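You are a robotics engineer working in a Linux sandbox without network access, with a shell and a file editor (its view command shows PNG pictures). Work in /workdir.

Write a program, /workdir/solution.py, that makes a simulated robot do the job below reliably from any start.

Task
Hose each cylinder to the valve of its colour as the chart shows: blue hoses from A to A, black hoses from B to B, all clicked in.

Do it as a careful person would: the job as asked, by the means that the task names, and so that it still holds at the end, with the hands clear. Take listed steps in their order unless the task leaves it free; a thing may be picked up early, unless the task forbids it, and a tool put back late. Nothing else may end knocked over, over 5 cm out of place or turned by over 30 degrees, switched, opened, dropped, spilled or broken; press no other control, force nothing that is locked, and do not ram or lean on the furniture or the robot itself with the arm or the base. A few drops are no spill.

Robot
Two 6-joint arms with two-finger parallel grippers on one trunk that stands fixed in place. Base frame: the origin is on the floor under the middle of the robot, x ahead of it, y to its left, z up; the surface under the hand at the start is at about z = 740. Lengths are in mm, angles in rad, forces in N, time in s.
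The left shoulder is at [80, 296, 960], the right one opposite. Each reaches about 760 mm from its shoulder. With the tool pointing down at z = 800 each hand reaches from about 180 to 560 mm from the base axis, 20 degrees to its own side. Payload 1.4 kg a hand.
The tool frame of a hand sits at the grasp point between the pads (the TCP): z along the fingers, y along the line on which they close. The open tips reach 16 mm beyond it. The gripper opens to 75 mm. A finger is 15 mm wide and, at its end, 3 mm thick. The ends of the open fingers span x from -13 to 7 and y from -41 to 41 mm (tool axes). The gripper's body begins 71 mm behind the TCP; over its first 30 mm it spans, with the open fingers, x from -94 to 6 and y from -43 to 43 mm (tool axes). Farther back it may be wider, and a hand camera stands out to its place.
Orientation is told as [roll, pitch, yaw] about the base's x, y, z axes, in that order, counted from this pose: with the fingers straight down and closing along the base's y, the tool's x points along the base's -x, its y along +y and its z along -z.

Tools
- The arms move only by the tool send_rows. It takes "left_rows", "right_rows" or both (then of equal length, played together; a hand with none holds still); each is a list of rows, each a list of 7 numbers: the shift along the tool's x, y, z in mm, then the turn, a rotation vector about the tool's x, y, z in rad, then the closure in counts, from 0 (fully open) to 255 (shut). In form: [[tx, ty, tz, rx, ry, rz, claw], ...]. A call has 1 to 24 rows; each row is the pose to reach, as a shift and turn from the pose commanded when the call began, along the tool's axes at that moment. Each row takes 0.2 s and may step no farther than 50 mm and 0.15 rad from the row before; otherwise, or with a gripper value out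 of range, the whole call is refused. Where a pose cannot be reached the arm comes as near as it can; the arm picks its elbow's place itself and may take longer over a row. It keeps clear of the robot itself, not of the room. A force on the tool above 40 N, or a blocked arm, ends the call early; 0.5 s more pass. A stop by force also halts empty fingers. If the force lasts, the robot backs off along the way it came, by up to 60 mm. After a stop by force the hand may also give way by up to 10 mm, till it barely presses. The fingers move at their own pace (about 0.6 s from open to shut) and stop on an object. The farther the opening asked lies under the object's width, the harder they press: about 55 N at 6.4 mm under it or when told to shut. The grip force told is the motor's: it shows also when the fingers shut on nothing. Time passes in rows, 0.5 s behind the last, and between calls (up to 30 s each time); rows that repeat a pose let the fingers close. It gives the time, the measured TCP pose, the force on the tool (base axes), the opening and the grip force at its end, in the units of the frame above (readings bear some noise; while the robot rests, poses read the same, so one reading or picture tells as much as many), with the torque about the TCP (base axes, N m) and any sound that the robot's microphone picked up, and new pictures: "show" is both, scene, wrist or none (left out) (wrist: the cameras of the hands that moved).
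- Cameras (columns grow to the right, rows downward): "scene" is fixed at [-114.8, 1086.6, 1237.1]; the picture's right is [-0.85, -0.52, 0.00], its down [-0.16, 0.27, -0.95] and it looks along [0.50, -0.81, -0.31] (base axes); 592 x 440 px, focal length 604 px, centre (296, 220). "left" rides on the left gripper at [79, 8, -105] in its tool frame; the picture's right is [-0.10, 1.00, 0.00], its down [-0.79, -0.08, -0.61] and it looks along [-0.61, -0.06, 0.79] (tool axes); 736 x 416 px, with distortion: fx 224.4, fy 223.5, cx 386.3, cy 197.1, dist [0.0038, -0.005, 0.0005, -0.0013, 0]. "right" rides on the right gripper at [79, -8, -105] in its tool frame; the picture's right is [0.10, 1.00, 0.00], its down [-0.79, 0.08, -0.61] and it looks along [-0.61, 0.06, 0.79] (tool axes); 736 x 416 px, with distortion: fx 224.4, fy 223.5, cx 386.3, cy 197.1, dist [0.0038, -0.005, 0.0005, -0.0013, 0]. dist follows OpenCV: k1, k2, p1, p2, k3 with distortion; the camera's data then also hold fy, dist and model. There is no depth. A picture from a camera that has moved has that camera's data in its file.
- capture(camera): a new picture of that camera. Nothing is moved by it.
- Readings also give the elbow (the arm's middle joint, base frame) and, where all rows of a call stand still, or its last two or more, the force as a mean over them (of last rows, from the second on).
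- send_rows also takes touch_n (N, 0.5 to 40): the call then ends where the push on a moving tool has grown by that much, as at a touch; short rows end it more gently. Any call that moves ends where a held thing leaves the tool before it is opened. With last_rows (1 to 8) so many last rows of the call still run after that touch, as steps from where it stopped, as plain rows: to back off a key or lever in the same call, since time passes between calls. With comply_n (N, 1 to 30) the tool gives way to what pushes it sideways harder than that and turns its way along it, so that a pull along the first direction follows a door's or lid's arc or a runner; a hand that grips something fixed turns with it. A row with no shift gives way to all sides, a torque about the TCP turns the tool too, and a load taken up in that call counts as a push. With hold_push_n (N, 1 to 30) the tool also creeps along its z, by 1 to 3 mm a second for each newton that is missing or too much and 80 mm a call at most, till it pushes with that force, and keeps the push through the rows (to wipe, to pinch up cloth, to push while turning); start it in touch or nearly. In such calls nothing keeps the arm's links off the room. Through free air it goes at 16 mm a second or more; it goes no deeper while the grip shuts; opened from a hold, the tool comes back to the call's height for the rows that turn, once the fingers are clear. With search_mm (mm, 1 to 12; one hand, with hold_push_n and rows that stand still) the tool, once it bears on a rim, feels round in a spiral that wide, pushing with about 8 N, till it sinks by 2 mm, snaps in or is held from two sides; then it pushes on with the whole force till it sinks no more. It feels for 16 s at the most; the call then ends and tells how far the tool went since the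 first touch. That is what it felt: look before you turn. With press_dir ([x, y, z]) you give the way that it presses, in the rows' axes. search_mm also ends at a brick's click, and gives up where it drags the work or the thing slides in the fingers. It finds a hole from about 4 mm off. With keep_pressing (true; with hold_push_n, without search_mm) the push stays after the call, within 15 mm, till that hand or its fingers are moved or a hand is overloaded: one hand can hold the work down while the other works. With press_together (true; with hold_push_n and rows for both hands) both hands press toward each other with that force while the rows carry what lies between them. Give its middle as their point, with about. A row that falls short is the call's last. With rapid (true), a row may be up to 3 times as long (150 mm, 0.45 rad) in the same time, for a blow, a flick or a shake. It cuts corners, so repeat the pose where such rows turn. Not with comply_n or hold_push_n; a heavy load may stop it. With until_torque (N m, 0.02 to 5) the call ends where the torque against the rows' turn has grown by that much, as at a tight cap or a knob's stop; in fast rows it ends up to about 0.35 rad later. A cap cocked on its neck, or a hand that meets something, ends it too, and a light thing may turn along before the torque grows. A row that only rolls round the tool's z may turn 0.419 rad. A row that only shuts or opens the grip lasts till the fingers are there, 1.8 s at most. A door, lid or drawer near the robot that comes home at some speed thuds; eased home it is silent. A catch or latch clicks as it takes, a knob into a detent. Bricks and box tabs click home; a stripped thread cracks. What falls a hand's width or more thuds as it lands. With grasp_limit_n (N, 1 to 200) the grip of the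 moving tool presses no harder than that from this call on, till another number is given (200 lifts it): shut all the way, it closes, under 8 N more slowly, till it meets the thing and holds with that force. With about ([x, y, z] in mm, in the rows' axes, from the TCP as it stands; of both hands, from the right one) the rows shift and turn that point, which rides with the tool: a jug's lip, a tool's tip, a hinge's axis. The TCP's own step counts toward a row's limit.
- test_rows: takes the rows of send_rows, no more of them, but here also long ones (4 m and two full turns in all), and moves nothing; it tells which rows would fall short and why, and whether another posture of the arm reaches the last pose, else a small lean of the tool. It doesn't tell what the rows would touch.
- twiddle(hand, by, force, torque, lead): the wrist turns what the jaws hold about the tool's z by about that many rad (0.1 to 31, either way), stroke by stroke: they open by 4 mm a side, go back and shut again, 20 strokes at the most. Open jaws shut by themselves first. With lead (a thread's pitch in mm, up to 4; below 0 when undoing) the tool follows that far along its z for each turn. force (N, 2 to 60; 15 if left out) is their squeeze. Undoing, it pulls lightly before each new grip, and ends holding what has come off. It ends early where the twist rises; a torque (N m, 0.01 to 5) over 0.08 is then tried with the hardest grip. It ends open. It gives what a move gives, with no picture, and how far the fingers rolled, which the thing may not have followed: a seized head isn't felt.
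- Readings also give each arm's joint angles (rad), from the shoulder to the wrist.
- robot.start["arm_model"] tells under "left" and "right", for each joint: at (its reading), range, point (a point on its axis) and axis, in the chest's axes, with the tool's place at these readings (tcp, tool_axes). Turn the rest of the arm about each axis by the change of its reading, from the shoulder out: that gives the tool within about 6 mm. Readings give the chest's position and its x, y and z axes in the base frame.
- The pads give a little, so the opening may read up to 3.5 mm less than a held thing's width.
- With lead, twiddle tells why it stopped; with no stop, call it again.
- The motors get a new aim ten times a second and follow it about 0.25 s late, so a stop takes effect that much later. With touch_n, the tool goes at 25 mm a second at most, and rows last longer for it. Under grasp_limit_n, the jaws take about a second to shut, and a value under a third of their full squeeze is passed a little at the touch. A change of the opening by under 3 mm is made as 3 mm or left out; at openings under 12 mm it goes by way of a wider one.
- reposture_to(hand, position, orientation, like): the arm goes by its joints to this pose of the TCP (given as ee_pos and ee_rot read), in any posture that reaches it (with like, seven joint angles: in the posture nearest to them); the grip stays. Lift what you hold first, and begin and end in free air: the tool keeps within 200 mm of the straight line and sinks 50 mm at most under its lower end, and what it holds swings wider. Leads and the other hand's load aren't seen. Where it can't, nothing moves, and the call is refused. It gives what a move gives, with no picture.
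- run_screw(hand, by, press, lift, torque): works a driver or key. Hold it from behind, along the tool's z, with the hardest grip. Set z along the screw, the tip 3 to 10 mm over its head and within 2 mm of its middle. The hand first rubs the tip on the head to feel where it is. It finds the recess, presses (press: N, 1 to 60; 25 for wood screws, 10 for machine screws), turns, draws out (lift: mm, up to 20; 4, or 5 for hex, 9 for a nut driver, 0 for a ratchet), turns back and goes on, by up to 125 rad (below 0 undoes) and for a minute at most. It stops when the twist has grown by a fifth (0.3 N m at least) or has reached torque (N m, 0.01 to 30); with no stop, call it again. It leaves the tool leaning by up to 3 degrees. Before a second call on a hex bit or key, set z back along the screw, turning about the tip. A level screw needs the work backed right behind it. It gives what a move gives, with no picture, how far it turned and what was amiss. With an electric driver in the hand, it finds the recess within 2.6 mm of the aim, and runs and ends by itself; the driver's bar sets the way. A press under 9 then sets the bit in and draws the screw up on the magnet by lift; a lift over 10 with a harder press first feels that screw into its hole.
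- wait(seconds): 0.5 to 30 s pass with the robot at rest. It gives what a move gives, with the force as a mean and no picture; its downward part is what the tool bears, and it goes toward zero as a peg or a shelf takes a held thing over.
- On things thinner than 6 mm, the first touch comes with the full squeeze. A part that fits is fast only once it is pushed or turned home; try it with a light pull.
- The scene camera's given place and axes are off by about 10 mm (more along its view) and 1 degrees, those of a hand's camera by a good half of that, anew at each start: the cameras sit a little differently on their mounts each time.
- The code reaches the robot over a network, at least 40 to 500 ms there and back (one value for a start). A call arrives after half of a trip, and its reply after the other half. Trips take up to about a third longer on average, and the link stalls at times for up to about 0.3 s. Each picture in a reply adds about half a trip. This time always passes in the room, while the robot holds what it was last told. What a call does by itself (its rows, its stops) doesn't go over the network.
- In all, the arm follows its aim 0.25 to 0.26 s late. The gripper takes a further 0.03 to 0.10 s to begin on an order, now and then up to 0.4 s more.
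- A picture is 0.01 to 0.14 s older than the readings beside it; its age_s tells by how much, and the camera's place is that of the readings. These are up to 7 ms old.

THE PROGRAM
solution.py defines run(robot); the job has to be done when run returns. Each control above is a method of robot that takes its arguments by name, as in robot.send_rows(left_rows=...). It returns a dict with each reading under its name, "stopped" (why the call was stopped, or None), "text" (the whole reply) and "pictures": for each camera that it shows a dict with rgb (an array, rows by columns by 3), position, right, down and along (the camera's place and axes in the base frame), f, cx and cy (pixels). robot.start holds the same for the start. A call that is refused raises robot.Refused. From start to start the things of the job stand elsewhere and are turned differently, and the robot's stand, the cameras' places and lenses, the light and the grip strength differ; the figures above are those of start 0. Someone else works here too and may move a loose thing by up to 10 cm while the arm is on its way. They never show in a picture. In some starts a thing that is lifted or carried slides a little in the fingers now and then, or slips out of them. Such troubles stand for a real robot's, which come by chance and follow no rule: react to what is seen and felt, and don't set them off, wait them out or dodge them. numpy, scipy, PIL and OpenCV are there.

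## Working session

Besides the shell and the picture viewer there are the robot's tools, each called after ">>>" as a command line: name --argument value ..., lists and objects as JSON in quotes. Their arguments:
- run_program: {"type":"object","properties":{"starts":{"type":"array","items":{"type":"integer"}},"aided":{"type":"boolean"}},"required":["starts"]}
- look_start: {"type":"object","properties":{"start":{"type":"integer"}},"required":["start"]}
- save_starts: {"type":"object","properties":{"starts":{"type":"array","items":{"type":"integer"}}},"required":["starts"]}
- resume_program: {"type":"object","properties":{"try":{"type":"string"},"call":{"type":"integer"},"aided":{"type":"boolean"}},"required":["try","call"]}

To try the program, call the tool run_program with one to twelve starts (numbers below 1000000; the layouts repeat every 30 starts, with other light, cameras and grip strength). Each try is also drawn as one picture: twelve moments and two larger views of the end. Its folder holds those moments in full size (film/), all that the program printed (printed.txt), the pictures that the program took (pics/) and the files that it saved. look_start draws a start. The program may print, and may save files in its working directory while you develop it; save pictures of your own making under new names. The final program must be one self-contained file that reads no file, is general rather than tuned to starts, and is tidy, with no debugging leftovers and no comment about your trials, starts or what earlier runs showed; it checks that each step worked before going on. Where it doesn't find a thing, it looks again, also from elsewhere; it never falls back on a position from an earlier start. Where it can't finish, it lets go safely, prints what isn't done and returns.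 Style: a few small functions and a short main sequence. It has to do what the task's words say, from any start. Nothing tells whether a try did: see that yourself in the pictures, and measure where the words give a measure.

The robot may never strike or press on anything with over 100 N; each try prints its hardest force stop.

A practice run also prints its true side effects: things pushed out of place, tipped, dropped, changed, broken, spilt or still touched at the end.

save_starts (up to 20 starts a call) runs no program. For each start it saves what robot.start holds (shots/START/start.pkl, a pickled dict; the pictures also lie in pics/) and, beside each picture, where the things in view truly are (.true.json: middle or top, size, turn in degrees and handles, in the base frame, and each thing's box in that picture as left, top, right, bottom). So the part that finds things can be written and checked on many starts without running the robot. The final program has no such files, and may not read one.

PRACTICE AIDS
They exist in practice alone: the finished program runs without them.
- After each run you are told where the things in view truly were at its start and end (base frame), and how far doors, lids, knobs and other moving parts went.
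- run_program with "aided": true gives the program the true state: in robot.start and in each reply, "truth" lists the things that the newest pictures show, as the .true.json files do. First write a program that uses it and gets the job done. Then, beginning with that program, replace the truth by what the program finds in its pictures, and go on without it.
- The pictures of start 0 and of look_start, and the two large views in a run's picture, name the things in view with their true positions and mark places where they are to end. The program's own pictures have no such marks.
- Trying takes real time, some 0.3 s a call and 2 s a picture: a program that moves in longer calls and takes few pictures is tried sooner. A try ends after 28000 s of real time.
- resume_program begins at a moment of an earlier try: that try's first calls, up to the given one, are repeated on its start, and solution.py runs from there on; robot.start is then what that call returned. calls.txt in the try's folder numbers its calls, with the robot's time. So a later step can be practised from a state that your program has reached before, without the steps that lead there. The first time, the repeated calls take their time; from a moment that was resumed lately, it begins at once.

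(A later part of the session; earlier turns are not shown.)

View /workdir/v/m.png

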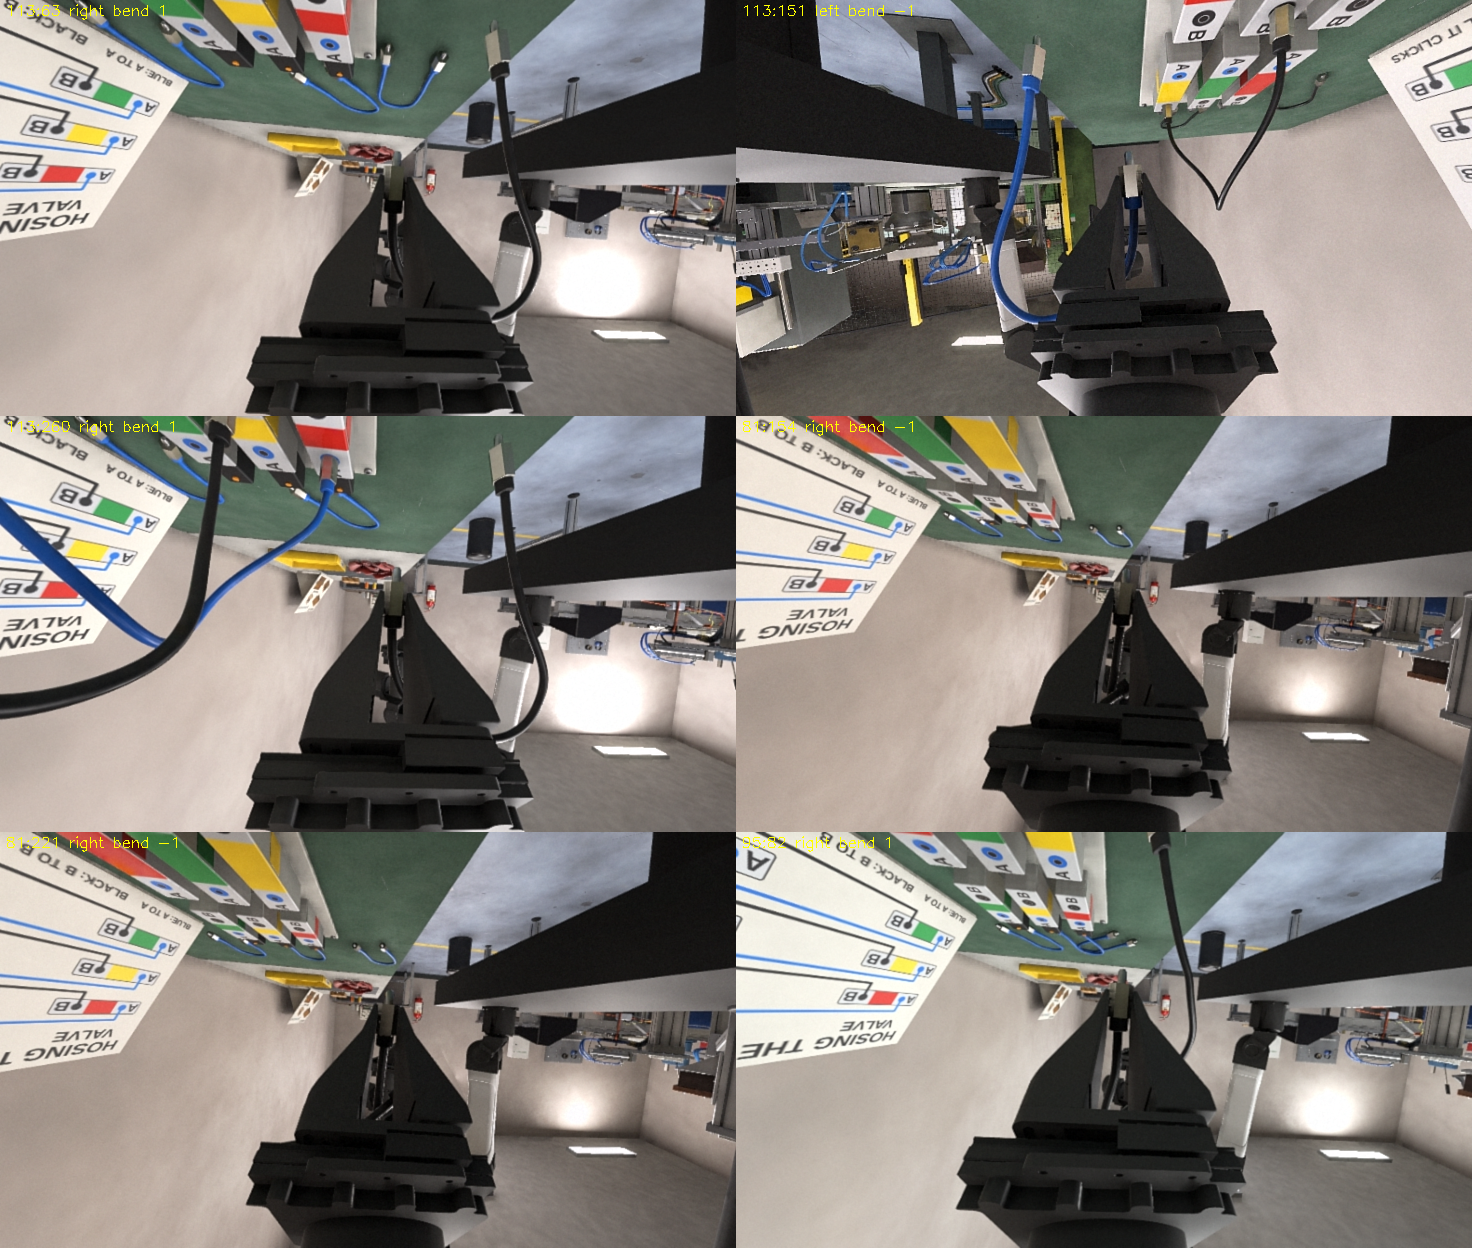

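```bash
cd /workdir/dev; wc -l a_geom.py b_kin.py c_arm.py d_plate.py e_plugs.py f_fetch.py g_take.py h_insert.py i_main.py x_help.py z_dev.py x_lim.py model.py; cat all.sh; cat a_geom.py b_kin.py c_arm.py
```

```text
  147 a_geom.py
   38 b_kin.py
  195 c_arm.py
  203 d_plate.py
  126 e_plugs.py
  194 f_fetch.py
   89 g_take.py
  229 h_insert.py
   66 i_main.py
   12 x_help.py
   35 z_dev.py
    1 x_lim.py
    1 model.py
 1336 total
#!/bin/bash
cd /workdir/dev; ./build.sh a_geom.py b_kin.py c_arm.py d_plate.py e_plugs.py f_fetch.py g_take.py h_insert.py i_main.py x_help.py "$@"
import re
from itertools import permutations

import cv2
import numpy as np
from scipy.spatial.transform import Rotation

UP = np.array([0.0, 0.0, 1.0])
DOWN = np.diag([-1.0, 1.0, -1.0, 1.0])


# ---------------------------------------------------------------- geometry

def unit(v):
    v = np.asarray(v, float)
    return v / np.maximum(np.linalg.norm(v, axis=-1, keepdims=True), 1e-9)


def norm(v):
    return np.linalg.norm(v, axis=-1)


def wrap(angle):
    return (angle + np.pi) % (2 * np.pi) - np.pi


def pose(R=np.eye(3), p=(0, 0, 0)):
    """Homogeneous transform(s) from rotation matrices and positions."""
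    R, p = np.asarray(R, float), np.asarray(p, float)
    T = np.zeros(np.broadcast_shapes(R.shape[:-2], p.shape[:-1]) + (4, 4))
    T[..., :3, :3], T[..., :3, 3], T[..., 3, 3] = R, p, 1
    return T


def shift(*p):
    return pose(p=p if len(p) == 3 else p[0])


def turn(axis, angle):
    """Rotation(s) about the x, y or z axis (0, 1, 2)."""
    angle = np.asarray(angle, float)
    T = pose(p=np.zeros(angle.shape + (3,)))
    i, j = (axis + 1) % 3, (axis + 2) % 3
    T[..., i, i] = T[..., j, j] = np.cos(angle)
    T[..., j, i], T[..., i, j] = np.sin(angle), -np.sin(angle)
    return T


def twist(v):
    """Transform from a shift v[:3] and a rotation vector v[3:]."""
    return pose(cv2.Rodrigues(np.array(v[3:6], float))[0], v[:3])


def untwist(T):
    return np.r_[T[:3, 3], Rotation.from_matrix(T[:3, :3]).as_rotvec()]


def inv(T):
    return np.linalg.inv(T)


def apply(T, points):
    return np.asarray(points, float) @ np.swapaxes(T[..., :3, :3], -1, -2) + (
        T[..., None, :3, 3] if T.ndim > 2 else T[:3, 3])


def aim(p, yaw=0.0, lean=0.0):
    """Tool at p, its camera behind it as seen along yaw, the fingers leaning forward by lean."""
    return shift(p) @ turn(2, yaw) @ turn(1, -np.asarray(lean)) @ DOWN


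def between(A, B, step=40.0, angle=0.12):
    """Poses on the straight way from A (left out) to B."""
    d = untwist(inv(A) @ B)
    n = int(max(norm(d[:3]) / step, norm(d[3:]) / angle)) + 1
    return [A @ twist(d * k / n) for k in range(1, n + 1)]


def choices(*values):
    """All combinations of the values, as one array for each."""
    return [g.ravel() for g in np.meshgrid(*values)]


def fit(residual, x, rounds=6, soft=2.0, eps=1e-4):
    """Robust Gauss-Newton; the residuals are in standard deviations."""
    x = np.array(x, float)
    for _ in range(rounds):
        r = residual(x)
        J = np.stack([(residual(x + eps * e) - r) / eps for e in np.eye(len(x))], 1)
        w = np.ones(len(r))
        for _ in range(4):
            d = np.linalg.lstsq(J * w[:, None], -r * w, rcond=None)[0]
            w = (1 + ((r + J @ d) / soft) ** 2) ** -0.5
        x += d
        if np.abs(J @ d).max() < 0.02:
            break
    return x


class View:
    """A picture and the pose T of its camera."""

    def __init__(self, picture, T):
        self.rgb, self.T = picture["rgb"].astype(np.float32), T
        self.K = np.array([[picture["f"], 0, picture["cx"] - 0.5],
                           [0, picture.get("fy", picture["f"]), picture["cy"] - 0.5], [0, 0, 1]])
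        self.dist = np.array(picture.get("dist", np.zeros(5)), float)
        self.size = np.array(self.rgb.shape[1::-1])

    def pixel(self, c):
        """Pixels of points given in the camera's axes."""
        x, y = np.moveaxis(c[..., :2] / np.maximum(c[..., 2:], 1e-3), -1, 0)
        r2 = np.minimum(x * x + y * y, 5.0)
        k1, k2, p1, p2, k3 = self.dist
        g = 1 + r2 * (k1 + r2 * (k2 + r2 * k3))
        u = x * g + 2 * p1 * x * y + p2 * (r2 + 2 * x * x)
        v = y * g + 2 * p2 * x * y + p1 * (r2 + 2 * y * y)
        return np.stack([u, v], -1) * np.diag(self.K)[:2] + self.K[:2, 2]

    def project(self, points, T=None):
        return self.pixel(apply(inv(self.T if T is None else T), points))

    def inside(self, px, rim=0):
        return ((px >= rim) & (px <= self.size - 1 - rim)).all(-1)

    def rays(self, px):
        n = cv2.undistortPoints(np.array(px, float).reshape(-1, 1, 2), self.K, self.dist)[:, 0]
        return unit(np.c_[n, np.ones(len(n))] @ self.T[:3, :3].T)

    def hit(self, px, z):
        d = self.rays(px)
        return self.T[:3, 3] + d * (z - self.T[2, 3]) / d[:, 2:]

    def sample(self, points, image=None):
        return sample(self.rgb if image is None else image, self.project(points))


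def blur(image, sigma):
    return cv2.GaussianBlur(image, (0, 0), sigma)


def sample(image, px):
    """Bilinear values of an image at an array of pixels; zero outside it."""
    flat = np.clip(px, -9, 9999).reshape(-1, 2).astype(np.float32)
    grid = np.resize(flat, (-(-len(flat) // 1024), 1024, 2))
    out = cv2.remap(image, grid, None, cv2.INTER_LINEAR).reshape((-1,) + image.shape[2:])
    return out[:len(flat)].reshape(px.shape[:-1] + image.shape[2:])


# ---------------------------------------------------------------- kinematics

SHOULDER_OUT, UPPER_ARM, FOREARM, WRIST = 20.0, 264.0, 252.24, 74.0
FLANGE = shift(-44.0, 0, -166.3) @ DOWN
LIMITS = np.array([[-2.5, 2.5], [-1.53, 2.05], [-1.5, 1.24], [-2.86, 0.2], [-1.53, 1.53], [-2.05, 2.05]])


def frames(base, q):
    """Frames at the shoulder, the elbow, the two wrist joints and the tool."""
    q = np.moveaxis(np.asarray(q, float), -1, 0)
    shoulder = shift(base) @ turn(2, q[0]) @ shift(SHOULDER_OUT, 0, 0) @ turn(1, q[1])
    elbow = shoulder @ shift(0, 0, UPPER_ARM) @ turn(1, q[2])
    wrist = elbow @ shift(FOREARM, 0, 0) @ turn(1, q[3])
    hand = wrist @ shift(0, 0, -WRIST) @ turn(0, q[4]) @ turn(2, q[5])
    return shoulder, elbow, wrist, hand, hand @ FLANGE


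def joints(base, T):
    """Joint angles for tool pose(s); the farther out of reach, the more the elbow comes out beyond its limit."""
    hand = shift(-base) @ T @ inv(FLANGE)
    heading = np.arctan2(hand[..., 1, 3], hand[..., 0, 3])
    M = turn(2, -heading) @ hand
    pitch = np.arctan2(M[..., 0, 2], M[..., 2, 2])
    r = M[..., 0, 3] - SHOULDER_OUT + WRIST * np.sin(pitch)
    z = M[..., 2, 3] + WRIST * np.cos(pitch)
    stretch = (r * r + z * z - UPPER_ARM ** 2 - FOREARM ** 2) / (2 * UPPER_ARM * FOREARM)
    bend = np.arccos(np.clip(stretch, -1, 1))
    lift = np.arctan2(r, z) - np.arctan2(FOREARM * np.sin(bend), UPPER_ARM + FOREARM * np.cos(bend))
    elbow = bend - np.pi / 2
    return np.stack([heading, lift, elbow - 2 * np.maximum(stretch - 1, 0), pitch - lift - elbow,
                     -np.arcsin(np.clip(M[..., 1, 2], -1, 1)), np.arctan2(M[..., 1, 0], M[..., 1, 1])], -1)


def slack(q):
    """How far the joint nearest to a limit is from it."""
    return np.minimum(q - LIMITS[:, 0], LIMITS[:, 1] - q).min(-1)


# Balls (x, y, z, radius) that cover an arm, in the frames of the elbow, the wrist and the tool.
ELBOW_BALLS = np.array([[115, 0, 0, 48], [185, 0, 0, 48]])
WRIST_BALLS = np.array([[0, 0, 0, 48], [0, 0, -70, 35], [36, 0, -70, 35], [73, 0, -70, 35]])
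TOOL_BALLS = np.array([[-44, 0, -166, 35], [-44, 0, -120, 38], [-75, 30, -85, 20], [-75, -30, -85, 20],
                       [-15, 30, -85, 20], [-15, -30, -85, 20], [-85, 40, -62, 8], [-85, -40, -62, 8],
                       [-20, 0, -35, 26], [0, 0, 0, 14], [45, 0, -122, 10], [90, 0, -116, 18]])
RADII = np.r_[ELBOW_BALLS, WRIST_BALLS, TOOL_BALLS][:, 3]
TRUNK = np.array([[[-500, -500, 800], [155, 500, 910]], [[20, 250, 900], [125, 345, 1010]], [[20, -345, 900], [125, -250, 1010]]])


class Mishap(Exception):
    """A step did not work."""


class Arm:
    """One arm; poses are true ones, as far as the calibration knows them."""

    def __init__(self, robot, side):
        self.robot, self.side, self.other = robot, side, None
        self.sign = 1 if side == "left" else -1
        self.base = np.array(robot.start["arm_model"][side]["point"][0]) * [1, 1, 0] + robot.start["chest position"]
        self.error = np.zeros(12)  # six joint offsets, then the camera's shift and turn on its mount
        self.claw, self.grip, self.middle = 0, None, 0.0
        self.note(robot.start)
        self.command = self.read
        picture = robot.start["pictures"][side]
        axes = Rotation.from_matrix(np.transpose([picture[k] for k in ("right", "down", "along")]))
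        self.mount = inv(self.read) @ pose(axes.as_matrix(), picture["position"])

    def note(self, reply):
        self.reply = reply
        axes = Rotation.from_euler("xyz", reply[self.side + "_ee_rot"]).as_matrix()
        self.read = pose(axes, reply[self.side + "_ee_pos"]) @ DOWN
        self.q = joints(self.base, self.read)
        self.width = reply[self.side + "_grip_width"]
        self.force = np.array(reply[self.side + "_wrist_force"])

    def tool_at(self, q, error=None):
        error = self.error if error is None else error
        return frames(self.base, q + error[:6])[-1]

    def eye(self, error=None):
        """The camera's pose in the tool frame."""
        return twist((self.error if error is None else error)[6:]) @ self.mount

    @property
    def tool(self):
        return self.tool_at(self.q)

    def joints_for(self, T):
        return joints(self.base, T) - self.error[:6]

    def as_read(self, T):
        return frames(self.base, np.clip(self.joints_for(T), *LIMITS.T))[-1]

    def heading(self, p):
        return np.arctan2(p[1] - self.base[1], p[0] - self.base[0])

    def balls(self, T):
        elbow, wrist = frames(self.base, np.clip(joints(self.base, T), *LIMITS.T))[1:3]
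        return np.concatenate([apply(elbow, ELBOW_BALLS[:, :3]), apply(wrist, WRIST_BALLS[:, :3]), apply(T, TOOL_BALLS[:, :3])], -2)

    def room(self, T, boxes=(), other=None):
        """Millimetres left at pose(s) T to the other arm, the trunk and the boxes; a joint limit counts alike."""
        mine, theirs = self.balls(T), self.other.balls(self.other.tool if other is None else other)
        gaps = [(norm(mine[..., None, :] - theirs) - RADII).min(-1)]
        gaps += [norm(mine - np.clip(mine, *box)) for box in (*TRUNK, *boxes)]
        return np.minimum((np.min(gaps, 0) - RADII).min(-1), 200 * slack(self.joints_for(T)))

    def view(self):
        return View(self.robot.capture(camera=self.side)["pictures"][self.side], self.tool @ self.eye())

    def find_middle(self, views):
        """Where along the tool's y the camera sees the middle between the open fingers, dark in all its pictures."""
        still = np.log(np.percentile([view.rgb.max(-1) for view in views], 85, 0) + 5).astype(np.float32)
        y, z = np.meshgrid(np.arange(36, 52, 0.25), np.arange(-4, 12))
        left, right = (np.diff(sample(still, views[0].project(np.dstack([0 * y + 7, s * y, z]), self.eye()))).argmax(1)
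                       for s in (1, -1))
        self.middle = np.clip(np.mean(left - right) / 8, -2.5, 2.5)

    def line(self, *goals, step=40.0, angle=0.12):
        poses = [self.command]
        for T in goals:
            poses += between(poses[-1], self.as_read(T), step, angle)
        return poses[1:] + poses[-1:]

    def move(self, *goals, step=40.0):
        """Straight moves through the goals."""
        drive({self: self.line(*goals, step=step)})

    def arc(self, stops):
        """Poses through the stops along which all joints turn evenly."""
        q = np.clip(self.joints_for(np.array(stops)), *LIMITS.T)
        return self.tool_at(np.concatenate([np.linspace(a, b, int(abs(b - a).max() * 150) + 2) for a, b in zip(q, q[1:])]))

    def travel(self, goal, boxes, step=35.0):
        """Goes to a far pose, over the top where the direct way has too little room."""
        start, best = self.tool, None
        enough = min(25, *self.room(np.array([start, goal]), boxes) - 3)
        for a, b in ((0, 0), (50, 0), (0, 50), (50, 50), (110, 50), (50, 110), (110, 110), (170, 110), (110, 170)):
            path = self.arc([start, shift(0, 0, a) @ start, shift(0, 0, b) @ goal, goal])
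            room = min(self.room(path[::4], boxes).min(), enough)
            if best is None or room > best[0]:
                best = room, path
        if best[0] < enough: dbg('TIGHT travel', self.side, best[0], enough)
        poses = [self.command]
        for T in self.as_read(best[1]):
            d = untwist(inv(poses[-1]) @ T)
            if norm(d[:3]) > step or norm(d[3:]) > step / 300:
                poses.append(T)
        drive({self: poses[1:] + [self.as_read(goal)] * 2})

    def best_of(self, poses, cost, boxes, least=10):
        """Index of the cheapest pose that has room, or None; each row of poses has to have room as a whole."""
        room = self.room(poses, boxes).reshape(len(poses), -1).min(1)
        cost = np.where(room > least, cost - np.minimum(room, least + 25), np.inf)
        return cost.argmin() if np.isfinite(cost.min()) else None

    def near(self, T, boxes, least=15):
        """The pose nearest to T that has room."""
        x, y, z, lean, roll = choices(*[(0, -30, 30, -60, 60, -100, 100)] * 2, (0, -25, 25, -50, 50), (0, -0.2, 0.2), (0, -0.2, 0.2))
        poses = shift(np.c_[x, y, z]) @ T @ turn(1, lean) @ turn(0, roll)
        best = self.best_of(poses, 2 * norm(np.c_[x, y, z, 200 * lean, 250 * roll]), boxes, least)
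        if best is None:
            raise Mishap("the " + self.side + " hand has no room where it has to go")
        return poses[best]

    def settle(self, goal, within=0.7, tries=4):
        """Takes out what the soft joints leave between the goal and the tool."""
        for _ in range(tries):
            miss = untwist(inv(self.tool) @ goal)
            if norm(miss[:3]) < within and norm(miss[3:]) < 0.02:
                break
            target = self.command @ twist(miss)
            drive({self: [target] * 2})

    def creep(self, goal):
        """Goes in short steps; where something holds the hand back, it gives way again. Tells whether it got there."""
        steps = len(between(self.command, self.as_read(goal), 13, 0.13))
        way = np.linspace(joints(self.base, self.command), joints(self.base, self.as_read(goal)), steps + 1)
        poses = frames(self.base, way)[-1]
        lags = [] #dbg
        for last, T in zip(poses, poses[1:]):
            drive({self: [T]})
            lags.append(round(norm((self.read - T)[:3, 3]))) #dbg
            if norm((self.read - T)[:3, 3]) > 14:
                drive({self: [last]})
                dbg('  held', self.side, lags)
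                return False
        if max(lags) > 9: dbg('  crept', self.side, lags)
        return True

    def open(self, width):
        self.claw = int(np.clip(round(255 * (1 - width / 75)), 0, 255))
        drive({self: [self.command] * 2})


def drive(plan, pressing=False):
    """Plays each arm's poses, as the readings count them."""
    plan = {arm: [T for A, B in zip([arm.command, *poses], poses) for T in between(A, B, 48, 0.145)]
            for arm, poses in plan.items()}
    length, robot = max(map(len, plan.values())), next(iter(plan)).robot
    for start in range(0, length, 24):
        part = {arm: [poses[k * len(poses) // length] for k in range(start, min(start + 24, length))]
                for arm, poses in plan.items()}
        rows = {arm.side + "_rows": [[*map(float, untwist(inv(arm.command) @ T)), arm.claw] for T in poses]
                for arm, poses in part.items()}
        try:
            reply = robot.send_rows(**rows)
        except robot.Refused as refusal:
            raise Mishap("a move was refused: " + str(refusal))
        cut = reply["stopped"] or "out of reach" in reply["text"]
        for arm, poses in part.items():
            arm.note(reply)
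            arm.other.note(reply)
            arm.command = arm.read if cut else poses[-1]
        for arm in (arm, arm.other):
            if reply["stopped"]:
                arm.command = arm.read
        for arm in (arm, arm.other):
            if arm.grip and arm.width < 9:
                arm.grip = None
                raise Mishap("a plug slipped out of the " + arm.side + " hand")
        if reply["stopped"] and not pressing:
            raise Mishap("a move was stopped: " + reply["stopped"])
        if cut:
            return


def make_arms(robot):
    left, right = Arm(robot, "left"), Arm(robot, "right")
    left.other, right.other = right, left
    return left, right
```

```bash
cd /workdir/dev; cat d_plate.py e_plugs.py
```

```text
# ---------------------------------------------------------------- the plate and the calibration

# Ports in the plate's frame (x away from the robot, y to its left, z = 0 on the white tops):
# for each of three rows valve A, valve B, cylinder A, cylinder B.
PORTS = np.array([[x, y, 0.0] for x in (-56, 0, 56) for y in (119, 67, -21, -116)])
PORT_IS_A = np.arange(12) % 2 == 0
PATCHES = np.array([[[x, y, 0.0] for x in (-56, 0, 56)] for y in (93, -68)])  # colours of the valves, of the cylinders
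TABLE_Z, PORT_HEIGHT = 740.0, 38.0


def plane(half, step):
    g = np.arange(-int(half / step), int(half / step) + 1) * step
    return np.stack([*np.meshgrid(g, g, indexing="ij"), np.zeros((len(g), len(g)))], -1)


def ring_response(red, step):
    """Correlation of a top view with a port's ring on its white ground."""
    r = norm(plane(11.5, step))
    mask = (r <= 11.5).astype(np.float32)
    ring = np.clip((r - 8.5) / max(step, 1.0) + 0.5, 0, 1)
    ring = (ring - ring[r <= 11.5].mean()) * mask

    def smear(image, kernel):
        return cv2.filter2D(image, -1, kernel.astype(np.float32), borderType=cv2.BORDER_REPLICATE)
    spread = smear(red * red, mask) - smear(red, mask) ** 2 / mask.sum()
    return smear(red, ring / np.linalg.norm(ring)) / np.sqrt(np.maximum(spread, 0) + 144 * mask.sum())


def spot_ports(view):
    """Pairs ports with rings of the picture, knowing only that the plate lies crosswise on the table."""
    grid = plane(330, 1.0) + [450, 30, TABLE_Z + PORT_HEIGHT]
    top = view.sample(grid)
    score = ring_response(top[..., 0], 1.0)
    peaks = (score == cv2.dilate(score, np.ones((15, 15)))) & (score > 0.6)
    colour = cv2.blur(top, (11, 11))[peaks]
    found, model = grid[peaks] @ [1, 1j, 0], PORTS @ [1, 1j, 0]
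    unlike = PORT_IS_A[:, None] != (colour[:, 2] > 1.5 * colour[:, 0] + 10)
    pairs = np.argwhere(~unlike)
    best, best_gaps = 0, np.full((12, 1), 99)
    for a, i in pairs:
        for b, j in pairs[pairs[:, 0] > a]:
            k = (found[j] - found[i]) / (model[b] - model[a])
            if 0.8 < abs(k) < 1.25 and abs(np.angle(k)) < 0.7:
                gaps = abs((found[i] + k * (model - model[a]))[:, None] - found) + 99 * unlike
                votes = np.maximum(0, 1 - (gaps.min(1) / 10) ** 2).sum()
                if votes > best:
                    best, best_gaps = votes, gaps
    ports = np.flatnonzero(best_gaps.min(1) < 10)
    return ports, view.project(grid[peaks][best_gaps.argmin(1)[ports]]) if len(ports) else None


def trace_ports(view, T, reach=4.0, step=0.4, half_hidden=None):
    """Exact pixels of the free ports, sought near where a camera at T (plate frame) would see them."""
    patch, k = plane(11.5 + reach, step), int(reach / step)
    ports, pixels = [], []
    for i, port in enumerate(PORTS):
        px = view.project(patch + port, T)
        if unit(T[:3, 3] - port)[2] < 0.2 or not view.inside(px).all():
            continue
        red = sample(view.rgb[..., 0], px)
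        white, n = np.percentile(red, 75), len(patch) // 2
        s = ring_response(np.clip(red, 0.45 * white, white), step)[n - k:n + k + 1, n - k:n + k + 1]
        a, b = np.unravel_index(s.argmax(), s.shape)
        if s[a, b] > (0.5 if i == half_hidden else 0.8) and 0 < min(a, b) and max(a, b) < 2 * k:
            off = [peak_offset(*s[a - 1:a + 2, b]) + a - k, peak_offset(*s[a, b - 1:b + 2]) + b - k, 0]
            ports.append(i)
            pixels.append(view.project(port + step * np.array(off), T))
    return np.array(ports, int), np.array(pixels).reshape(-1, 2)


def peak_offset(a, b, c):
    return (c - a) / (2 * (2 * b - a - c) + 1e-9)


def camera_from_ports(view, T, ports, pixels, mm=20.0, rad=0.1):
    """The camera's pose (plate frame) that fits the pixels, within about mm and rad of T."""
    def residual(x):
        return np.r_[(view.project(PORTS[ports], T @ twist(x)) - pixels).ravel() / 0.12, x[:3] / mm, x[3:] / rad]
    return T @ twist(fit(residual, np.zeros(6)))


def arch(hose):
    """Points of a hose that joins two ports, in the plate's frame."""
    a, b = PORTS[list(hose)]
    t = np.linspace(0, np.pi, 40)[:, None]
    return (a + b) / 2 + np.cos(t) * (a - b) / 2 + (205 - 0.4 * norm(a - b)) * np.sin(t).clip(0) ** 0.7 * UP


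class Plate:
    def __init__(self, arms):
        self.arms, self.sightings, self.colours, self.hoses = arms, [], [], []
        self.place = np.array([450.0, 30.0, TABLE_Z + PORT_HEIGHT, 0.0])

    @property
    def T(self):
        return shift(self.place[:3]) @ turn(2, self.place[3])

    @property
    def solid(self):
        """Boxes round the table, the blocks on the plate and the chart behind it."""
        return self.place[:3] + np.array([[[-230, -900, -99], [900, 900, -PORT_HEIGHT]], [[-76, -150, -40], [76, 185, 0]],
                                          [[168, -218, -40], [400, 218, 60]], [[205, -218, 60], [400, 218, 260]]])

    @property
    def boxes(self):
        """The same, and boxes round the hoses that are plugged in."""
        arches = [apply(self.T, arch(hose)) for hose in self.hoses]
        return np.array([*self.solid, *([points.min(0) - 12, points.max(0) + 12] for points in arches)])

    def sight(self, arm, view):
        """Finds the plate in a picture; keeps the camera's pose for the calibration, and the blocks' colours."""
        T = inv(self.T) @ view.T
        known = sum(s[0] is arm for s in self.sightings) > 2
        ports, pixels = trace_ports(view, T, 9.0, 0.6) if known else spot_ports(view)
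        for _ in range(3):
            if len(ports) < (5 if known else 7) or len(set(ports // 4)) < (2 if known else 3):
                return False
            T = camera_from_ports(view, T, ports, pixels, 200, 0.5)
            ports, pixels = trace_ports(view, T)
        self.sightings.append((arm, arm.q, T))
        rgb = sample(blur(view.rgb, 1.0), view.project(PATCHES, T)) + 5
        self.colours.append(np.where(in_the_open(apply(inv(T), PATCHES))[..., None], unit(rgb), np.nan))
        self.calibrate()
        return True

    def wanted(self):
        """The hoses of the chart, each as its port on a valve and its port on the cylinder of the same colour."""
        valves, cylinders = np.nanmedian(self.colours, 0)
        dbg('colours', valves.round(2).tolist(), cylinders.round(2).tolist())
        rows = min(permutations(range(3)), key=lambda rows: norm(valves - cylinders[list(rows)]).sum())
        if not norm(valves - cylinders[list(rows)]).max() < 0.25:
            raise Mishap("the colours of the valves and the cylinders could not be matched")
        return [(4 * valve + b, 4 * cylinder + 2 + b) for valve, cylinder in enumerate(rows) for b in (0, 1)]

    def calibrate(self):
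        """Fits the plate's place, the joints' offsets and the cameras' mounts to all sightings."""
        spread = np.r_[0.02, 0.015, 0.02, 0.04, 0.03, 0.05, 6, 6, 6, 0.01, 0.01, 0.01]

        def residual(x):
            out = [[(x[2] - TABLE_Z - PORT_HEIGHT) / 0.5]]
            for arm, error in zip(self.arms, x[4:].reshape(2, 12)):
                out.append(error / spread)
                mine = [s for s in self.sightings if s[0] is arm]
                if mine:
                    seen = shift(x[:3]) @ turn(2, x[3]) @ np.array([s[2] for s in mine])
                    D = inv(seen) @ arm.tool_at(np.array([s[1] for s in mine]), error) @ arm.eye(error)
                    out += [D[:, :3, 3].ravel() / 0.8, D[:, [2, 0, 1], [1, 2, 0]].ravel() / 0.0035]
            return np.concatenate(out)
        x = fit(residual, np.r_[self.place, self.arms[0].error, self.arms[1].error])
        self.place, self.arms[0].error, self.arms[1].error = x[:4], x[4:16], x[16:]
        self.rms=np.sqrt(np.mean(residual(x)**2)) #dbg


def park(arm, plate):
    goal = aim([250, arm.sign * 440, 960], arm.sign * 0.4)
    if norm(arm.tool[:3, 3] - goal[:3, 3]) > 40:
        arm.travel(goal, plate.boxes)


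def learn_plate(arms):
    """Each hand looks at the plate from many sides: that places the plate and calibrates the arm."""
    plate = Plate(arms)
    for arm in arms:
        park(arm, plate)
    for arm in arms:
        s, views = arm.sign, []
        for p, yaw, lean in (([370, s * 100, 960], 0, 0), ([400, s * 150, 950], -s * 0.5, 0.1), ([350, s * 40, 940], 0, 0.2),
                             ([300, s * 100, 990], 0, 0), ([450, s * 100, 990], 0, 0.1)):
            arm.travel(aim(p, yaw, lean), plate.boxes)
            views.append(arm.view())
            if plate.sight(arm, views[-1]):
                break
        else:
            raise Mishap("the " + arm.side + " hand did not see the plate")
        for yaw, lean in ((-1.5, 0.3), (-0.6, 0.45), (0.2, 0.3), (1.0, -0.5), (1.5, -0.6), (-0.9, -0.3), (-1.6, 0.8),
                          (-1.0, 0.9), (-0.5, 0.9), (0, 0.9), (-0.7, 1.1)):
            T = over_plate(arm, plate, s * yaw, lean)
            if T is not None:
                arm.travel(T, plate.boxes)
                views.append(arm.view())
                plate.sight(arm, views[-1])
        arm.find_middle(views)
        park(arm, plate)
    return plate


def over_plate(arm, plate, yaw, lean):
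    """A reachable pose of this yaw and lean whose camera has the ports in the open part of its picture."""
    spots = np.stack(np.meshgrid(np.arange(-220, 80, 20), np.arange(-260, 261, 20), [100, 130, 160, 200]), -1)
    T = aim(apply(plate.T, spots.reshape(-1, 3)), yaw, lean)
    eye = inv(plate.T) @ T @ arm.eye()
    c = apply(inv(eye), PORTS)
    seen = (in_the_open(c) & (eye[:, 2:3, 3] > 0.35 * norm(c))).sum(1)
    score = np.where(arm.room(T, plate.boxes) > 30, seen - norm(c).mean(1) / 50, -99)
    return T[score.argmax()] if score.max() > 2 else None


def in_the_open(c):
    """Whether points (camera axes) show in the part of a hand's picture that the gripper leaves free."""
    x, y = c[..., 0] / np.maximum(c[..., 2], 1), c[..., 1] / np.maximum(c[..., 2], 1)
    return (c[..., 2] > 40) & (abs(x) < 1.35) & (y > -0.75) & (y < np.maximum(-0.2, (abs(x) - 0.65) * 0.9))


# ---------------------------------------------------------------- seeing plugs

# A plug is a frame at the tip of its nipple whose x points out of the plug; its parts end at these x.
SHOULDER, HEXAGON, COLLAR = -10.0, -30.0, -38.0
TUBE, METAL, MAT = range(3)


def ramp(x, low, high):
    return np.clip((x - low) / (high - low), 0, 1).astype(np.float32)


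def materials(view, colour):
    """Per pixel, how much it looks like hose of this colour, like metal and like the green mat."""
    log = np.log(blur(view.rgb, 0.6) + 4)
    tint = log - log[..., 1:2]
    green = (abs(tint.sum(-1) + 0.55) < 0.33) & (tint.max(-1) < 0.12) & (log[..., 1] > 3.4)
    if green.sum() < 2000:
        return np.zeros_like(log)
    usual = np.median(tint[green], 0)
    tint, bright = tint - usual, log[..., 1] - np.percentile(log[..., 1][green], 60)
    mat = 1 - ramp(norm(tint) / -usual.sum(), 0.15, 0.56)
    blue, light = ramp(tint[..., 2] - tint[..., 0], 0.3, 0.9), ramp(bright + tint[..., 0], -0.25, 0.15)
    black = (1 - mat) * (1 - blue) * (1 - light)
    return np.dstack([blue if colour == "blue" else black, (1 - mat) * (1 - blue) * light, mat])


def plug_at(x, y, heading, tilt):
    """Plug(s) that touch the table, with the tip at x, y, pointing toward heading and tilted from upright."""
    z = TABLE_Z + np.maximum(2.4 * np.sin(tilt), 6.8 * np.sin(tilt) - 10 * np.cos(tilt))
    return shift(np.stack(np.broadcast_arrays(x, y, z), -1)) @ turn(2, heading) @ turn(1, np.pi / 2 - np.asarray(tilt))


def beside(view, maps, plugs, along, across):
    """The materials seen so far along the plugs and so far across them."""
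    tip, axis = plugs[..., None, :3, 3], plugs[..., None, :3, 0]
    side = unit(np.cross(axis, tip - view.T[:3, 3]))
    return sample(maps, view.project(tip + np.reshape(along, (-1, 1)) * axis + np.reshape(across, (-1, 1)) * side))


def likeness(view, maps, plugs, standing):
    """From 0 to 1: metal on the hexagon, hose behind it and the bare mat beside them; standing metal mirrors the mat."""
    def mean(along, across):
        return beside(view, maps, plugs, *np.meshgrid(along, across)).mean(-2).T
    hexagon, collar = mean([-13, -20, -27], [-4, 0, 4]), mean([-34], [-3, 0, 3])
    hose, by_hose = mean([-42, -49, -56], [0]), mean([-44, -54], [-8, 8])
    by_hexagon, ahead = mean([-15, -25], [-11, 11]), mean([-3], [-7, 7])
    tube = (collar[TUBE] + hose[TUBE]) / 2 - 0.8 * by_hose[TUBE]
    metal = (hexagon[METAL] + 1 - hexagon[MAT]) / 2 - 0.5 * (by_hexagon[METAL] + collar[METAL] + hexagon[TUBE])
    if standing:
        metal = 1 - 0.6 * hexagon[TUBE] - 0.5 * (by_hexagon[METAL] + collar[METAL])
    bare = (by_hose[MAT] + by_hexagon[MAT] + ahead[MAT]) / 3
    return np.cbrt(np.maximum(tube, 0) * np.maximum(metal, 0) * bare)


def outline(eye, rays, plug, shape=np.zeros(5)):
    """For each ray: whether it meets the plug, whether that is on the metal, and how far along and across it passes.

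    The shape holds the hose's bend, and by how much hose, hexagon and the metal's rear end seem to be wider."""
    axis, back = plug[:3, 0], eye - plug[:3, 3]
    side, cos = unit(np.cross(axis, rays)), rays @ axis
    u = (back @ axis - cos * (rays @ back)) / (1 - cos ** 2)
    v = side @ back - side @ plug[:3, 1:3] @ shape[:2] * (np.minimum(u - COLLAR, 0) / 40) ** 2
    soft = 3.2 * norm(back) / 224

    def slant(radius):
        return np.sqrt(np.maximum(radius ** 2 - v ** 2, 0)) * cos / np.sqrt(1 - cos ** 2)

    def cover(radius, rear, front, grow):
        h = abs(slant(radius))
        return np.prod(np.clip((np.array([radius - abs(v), u - rear + h, front + h - u]) + grow) / soft + 0.5, 0, 1), 0)
    parts = [cover(3, -999, SHOULDER, shape[2]), cover(5.5, COLLAR, SHOULDER, shape[2]),
             cover(7, HEXAGON, SHOULDER, shape[3]), cover(2.5, HEXAGON, -1.5, shape[3])]
    return np.max(parts, 0), np.clip((u - slant(6) - HEXAGON + shape[4]) / soft + 0.5, 0, 1), u, v


def refine_plug(views, maps, plug, prior, hose=30):
    """Fits a plug to its pictures; prior(plug) adds what else is known of it, in standard deviations."""
    pixels = []
    for view, image in zip(views, maps):
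        ends = view.project(apply(plug, [[5, 0, 0], [COLLAR - hose, 0, 0]]))
        low, high = np.clip([ends.min(0) - 25, ends.max(0) + 25], 0, view.size - 1).astype(int)
        px = np.mgrid[low[0]:high[0] + 1, low[1]:high[1] + 1].reshape(2, -1).T
        rays, seen = view.rays(px), image[px[:, 1], px[:, 0]]
        u, v = outline(view.T[:3, 3], rays, plug)[2:]
        wide = np.where(u > COLLAR - 3, 11, 7.5)
        clear = np.minimum(*(beside(view, image, plug, u, s * wide)[:, MAT] for s in (-1, 1))) > 0.7
        near = (u < 4) & (u > COLLAR - hose) & (abs(v) < wide)
        edge, joint = near & clear & ((u < HEXAGON - 4) | (plug[2, 0] > -0.5)), (abs(u - HEXAGON) < 6) & (abs(v) < 4)
        pixels.append((view.T[:3, 3], rays[near], seen[near], edge[near], joint[near]))

    def moved(x):
        return plug @ shift(HEXAGON, 0, 0) @ twist([*x[:3], 0, x[3] / 30, x[4] / 30]) @ shift(-HEXAGON, 0, 0)

    def residual(x):
        out = [prior(moved(x)), x / [8, 8, 8, 8, 8, 3, 3, 0.5, 0.5, 0.1]]
        for eye, rays, seen, edge, joint in pixels:
            whole, metal = outline(eye, rays, moved(x), x[5:])[:2]
            weight = norm(eye - plug[:3, 3]) / 224
            out += [(whole - 1 + seen[:, MAT])[edge] * weight, (metal - 1 + seen[:, TUBE])[joint] * weight]
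        return np.concatenate(out).astype(float)
    return moved(fit(residual, np.zeros(10), 8, eps=0.1))


def find_plugs(views, maps, centre, half, tilts=(np.pi / 2,), least=0.5):
    """Plugs on the table within half of centre, lying or at one of the tilts; the likeliest first, with scores."""
    soft = [blur(image, 0.8) for image in maps]
    spots, found = plane(half, 2.0).reshape(-1, 3) + [*centre[:2], 0], []
    for tilt in tilts:
        out, _, height = apply(plug_at(0, 0, 0, tilt), [-34, 0, 0])
        at = spots + height * UP
        at = at[sample(soft[0], views[0].project(at))[:, TUBE] > 0.5]
        for heading in np.arange(0, 6.28, 0.2 / np.sin(tilt)) if len(at) else ():
            plugs = plug_at(at[:, 0] - out * np.cos(heading), at[:, 1] - out * np.sin(heading), heading, tilt)
            scores = np.mean([likeness(view, image, plugs, tilt < 1) for view, image in zip(views, soft)], 0)
            found += zip(scores[scores > least].tolist(), plugs[scores > least])
    kept = []
    for score, plug in sorted(found, key=lambda f: -f[0]):
        if all(norm((apply(inv(other) @ plug, [-30, 0, 0]) + [30, 0, 0]) / [26, 11, 11]) > 1 for _, other in kept):
            kept.append((score, plug))
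    return kept


def flat_on_table(plug):
    return [(plug[2, 3] - TABLE_Z - 6.8) / 0.1, plug[2, 0] / 0.005]
```

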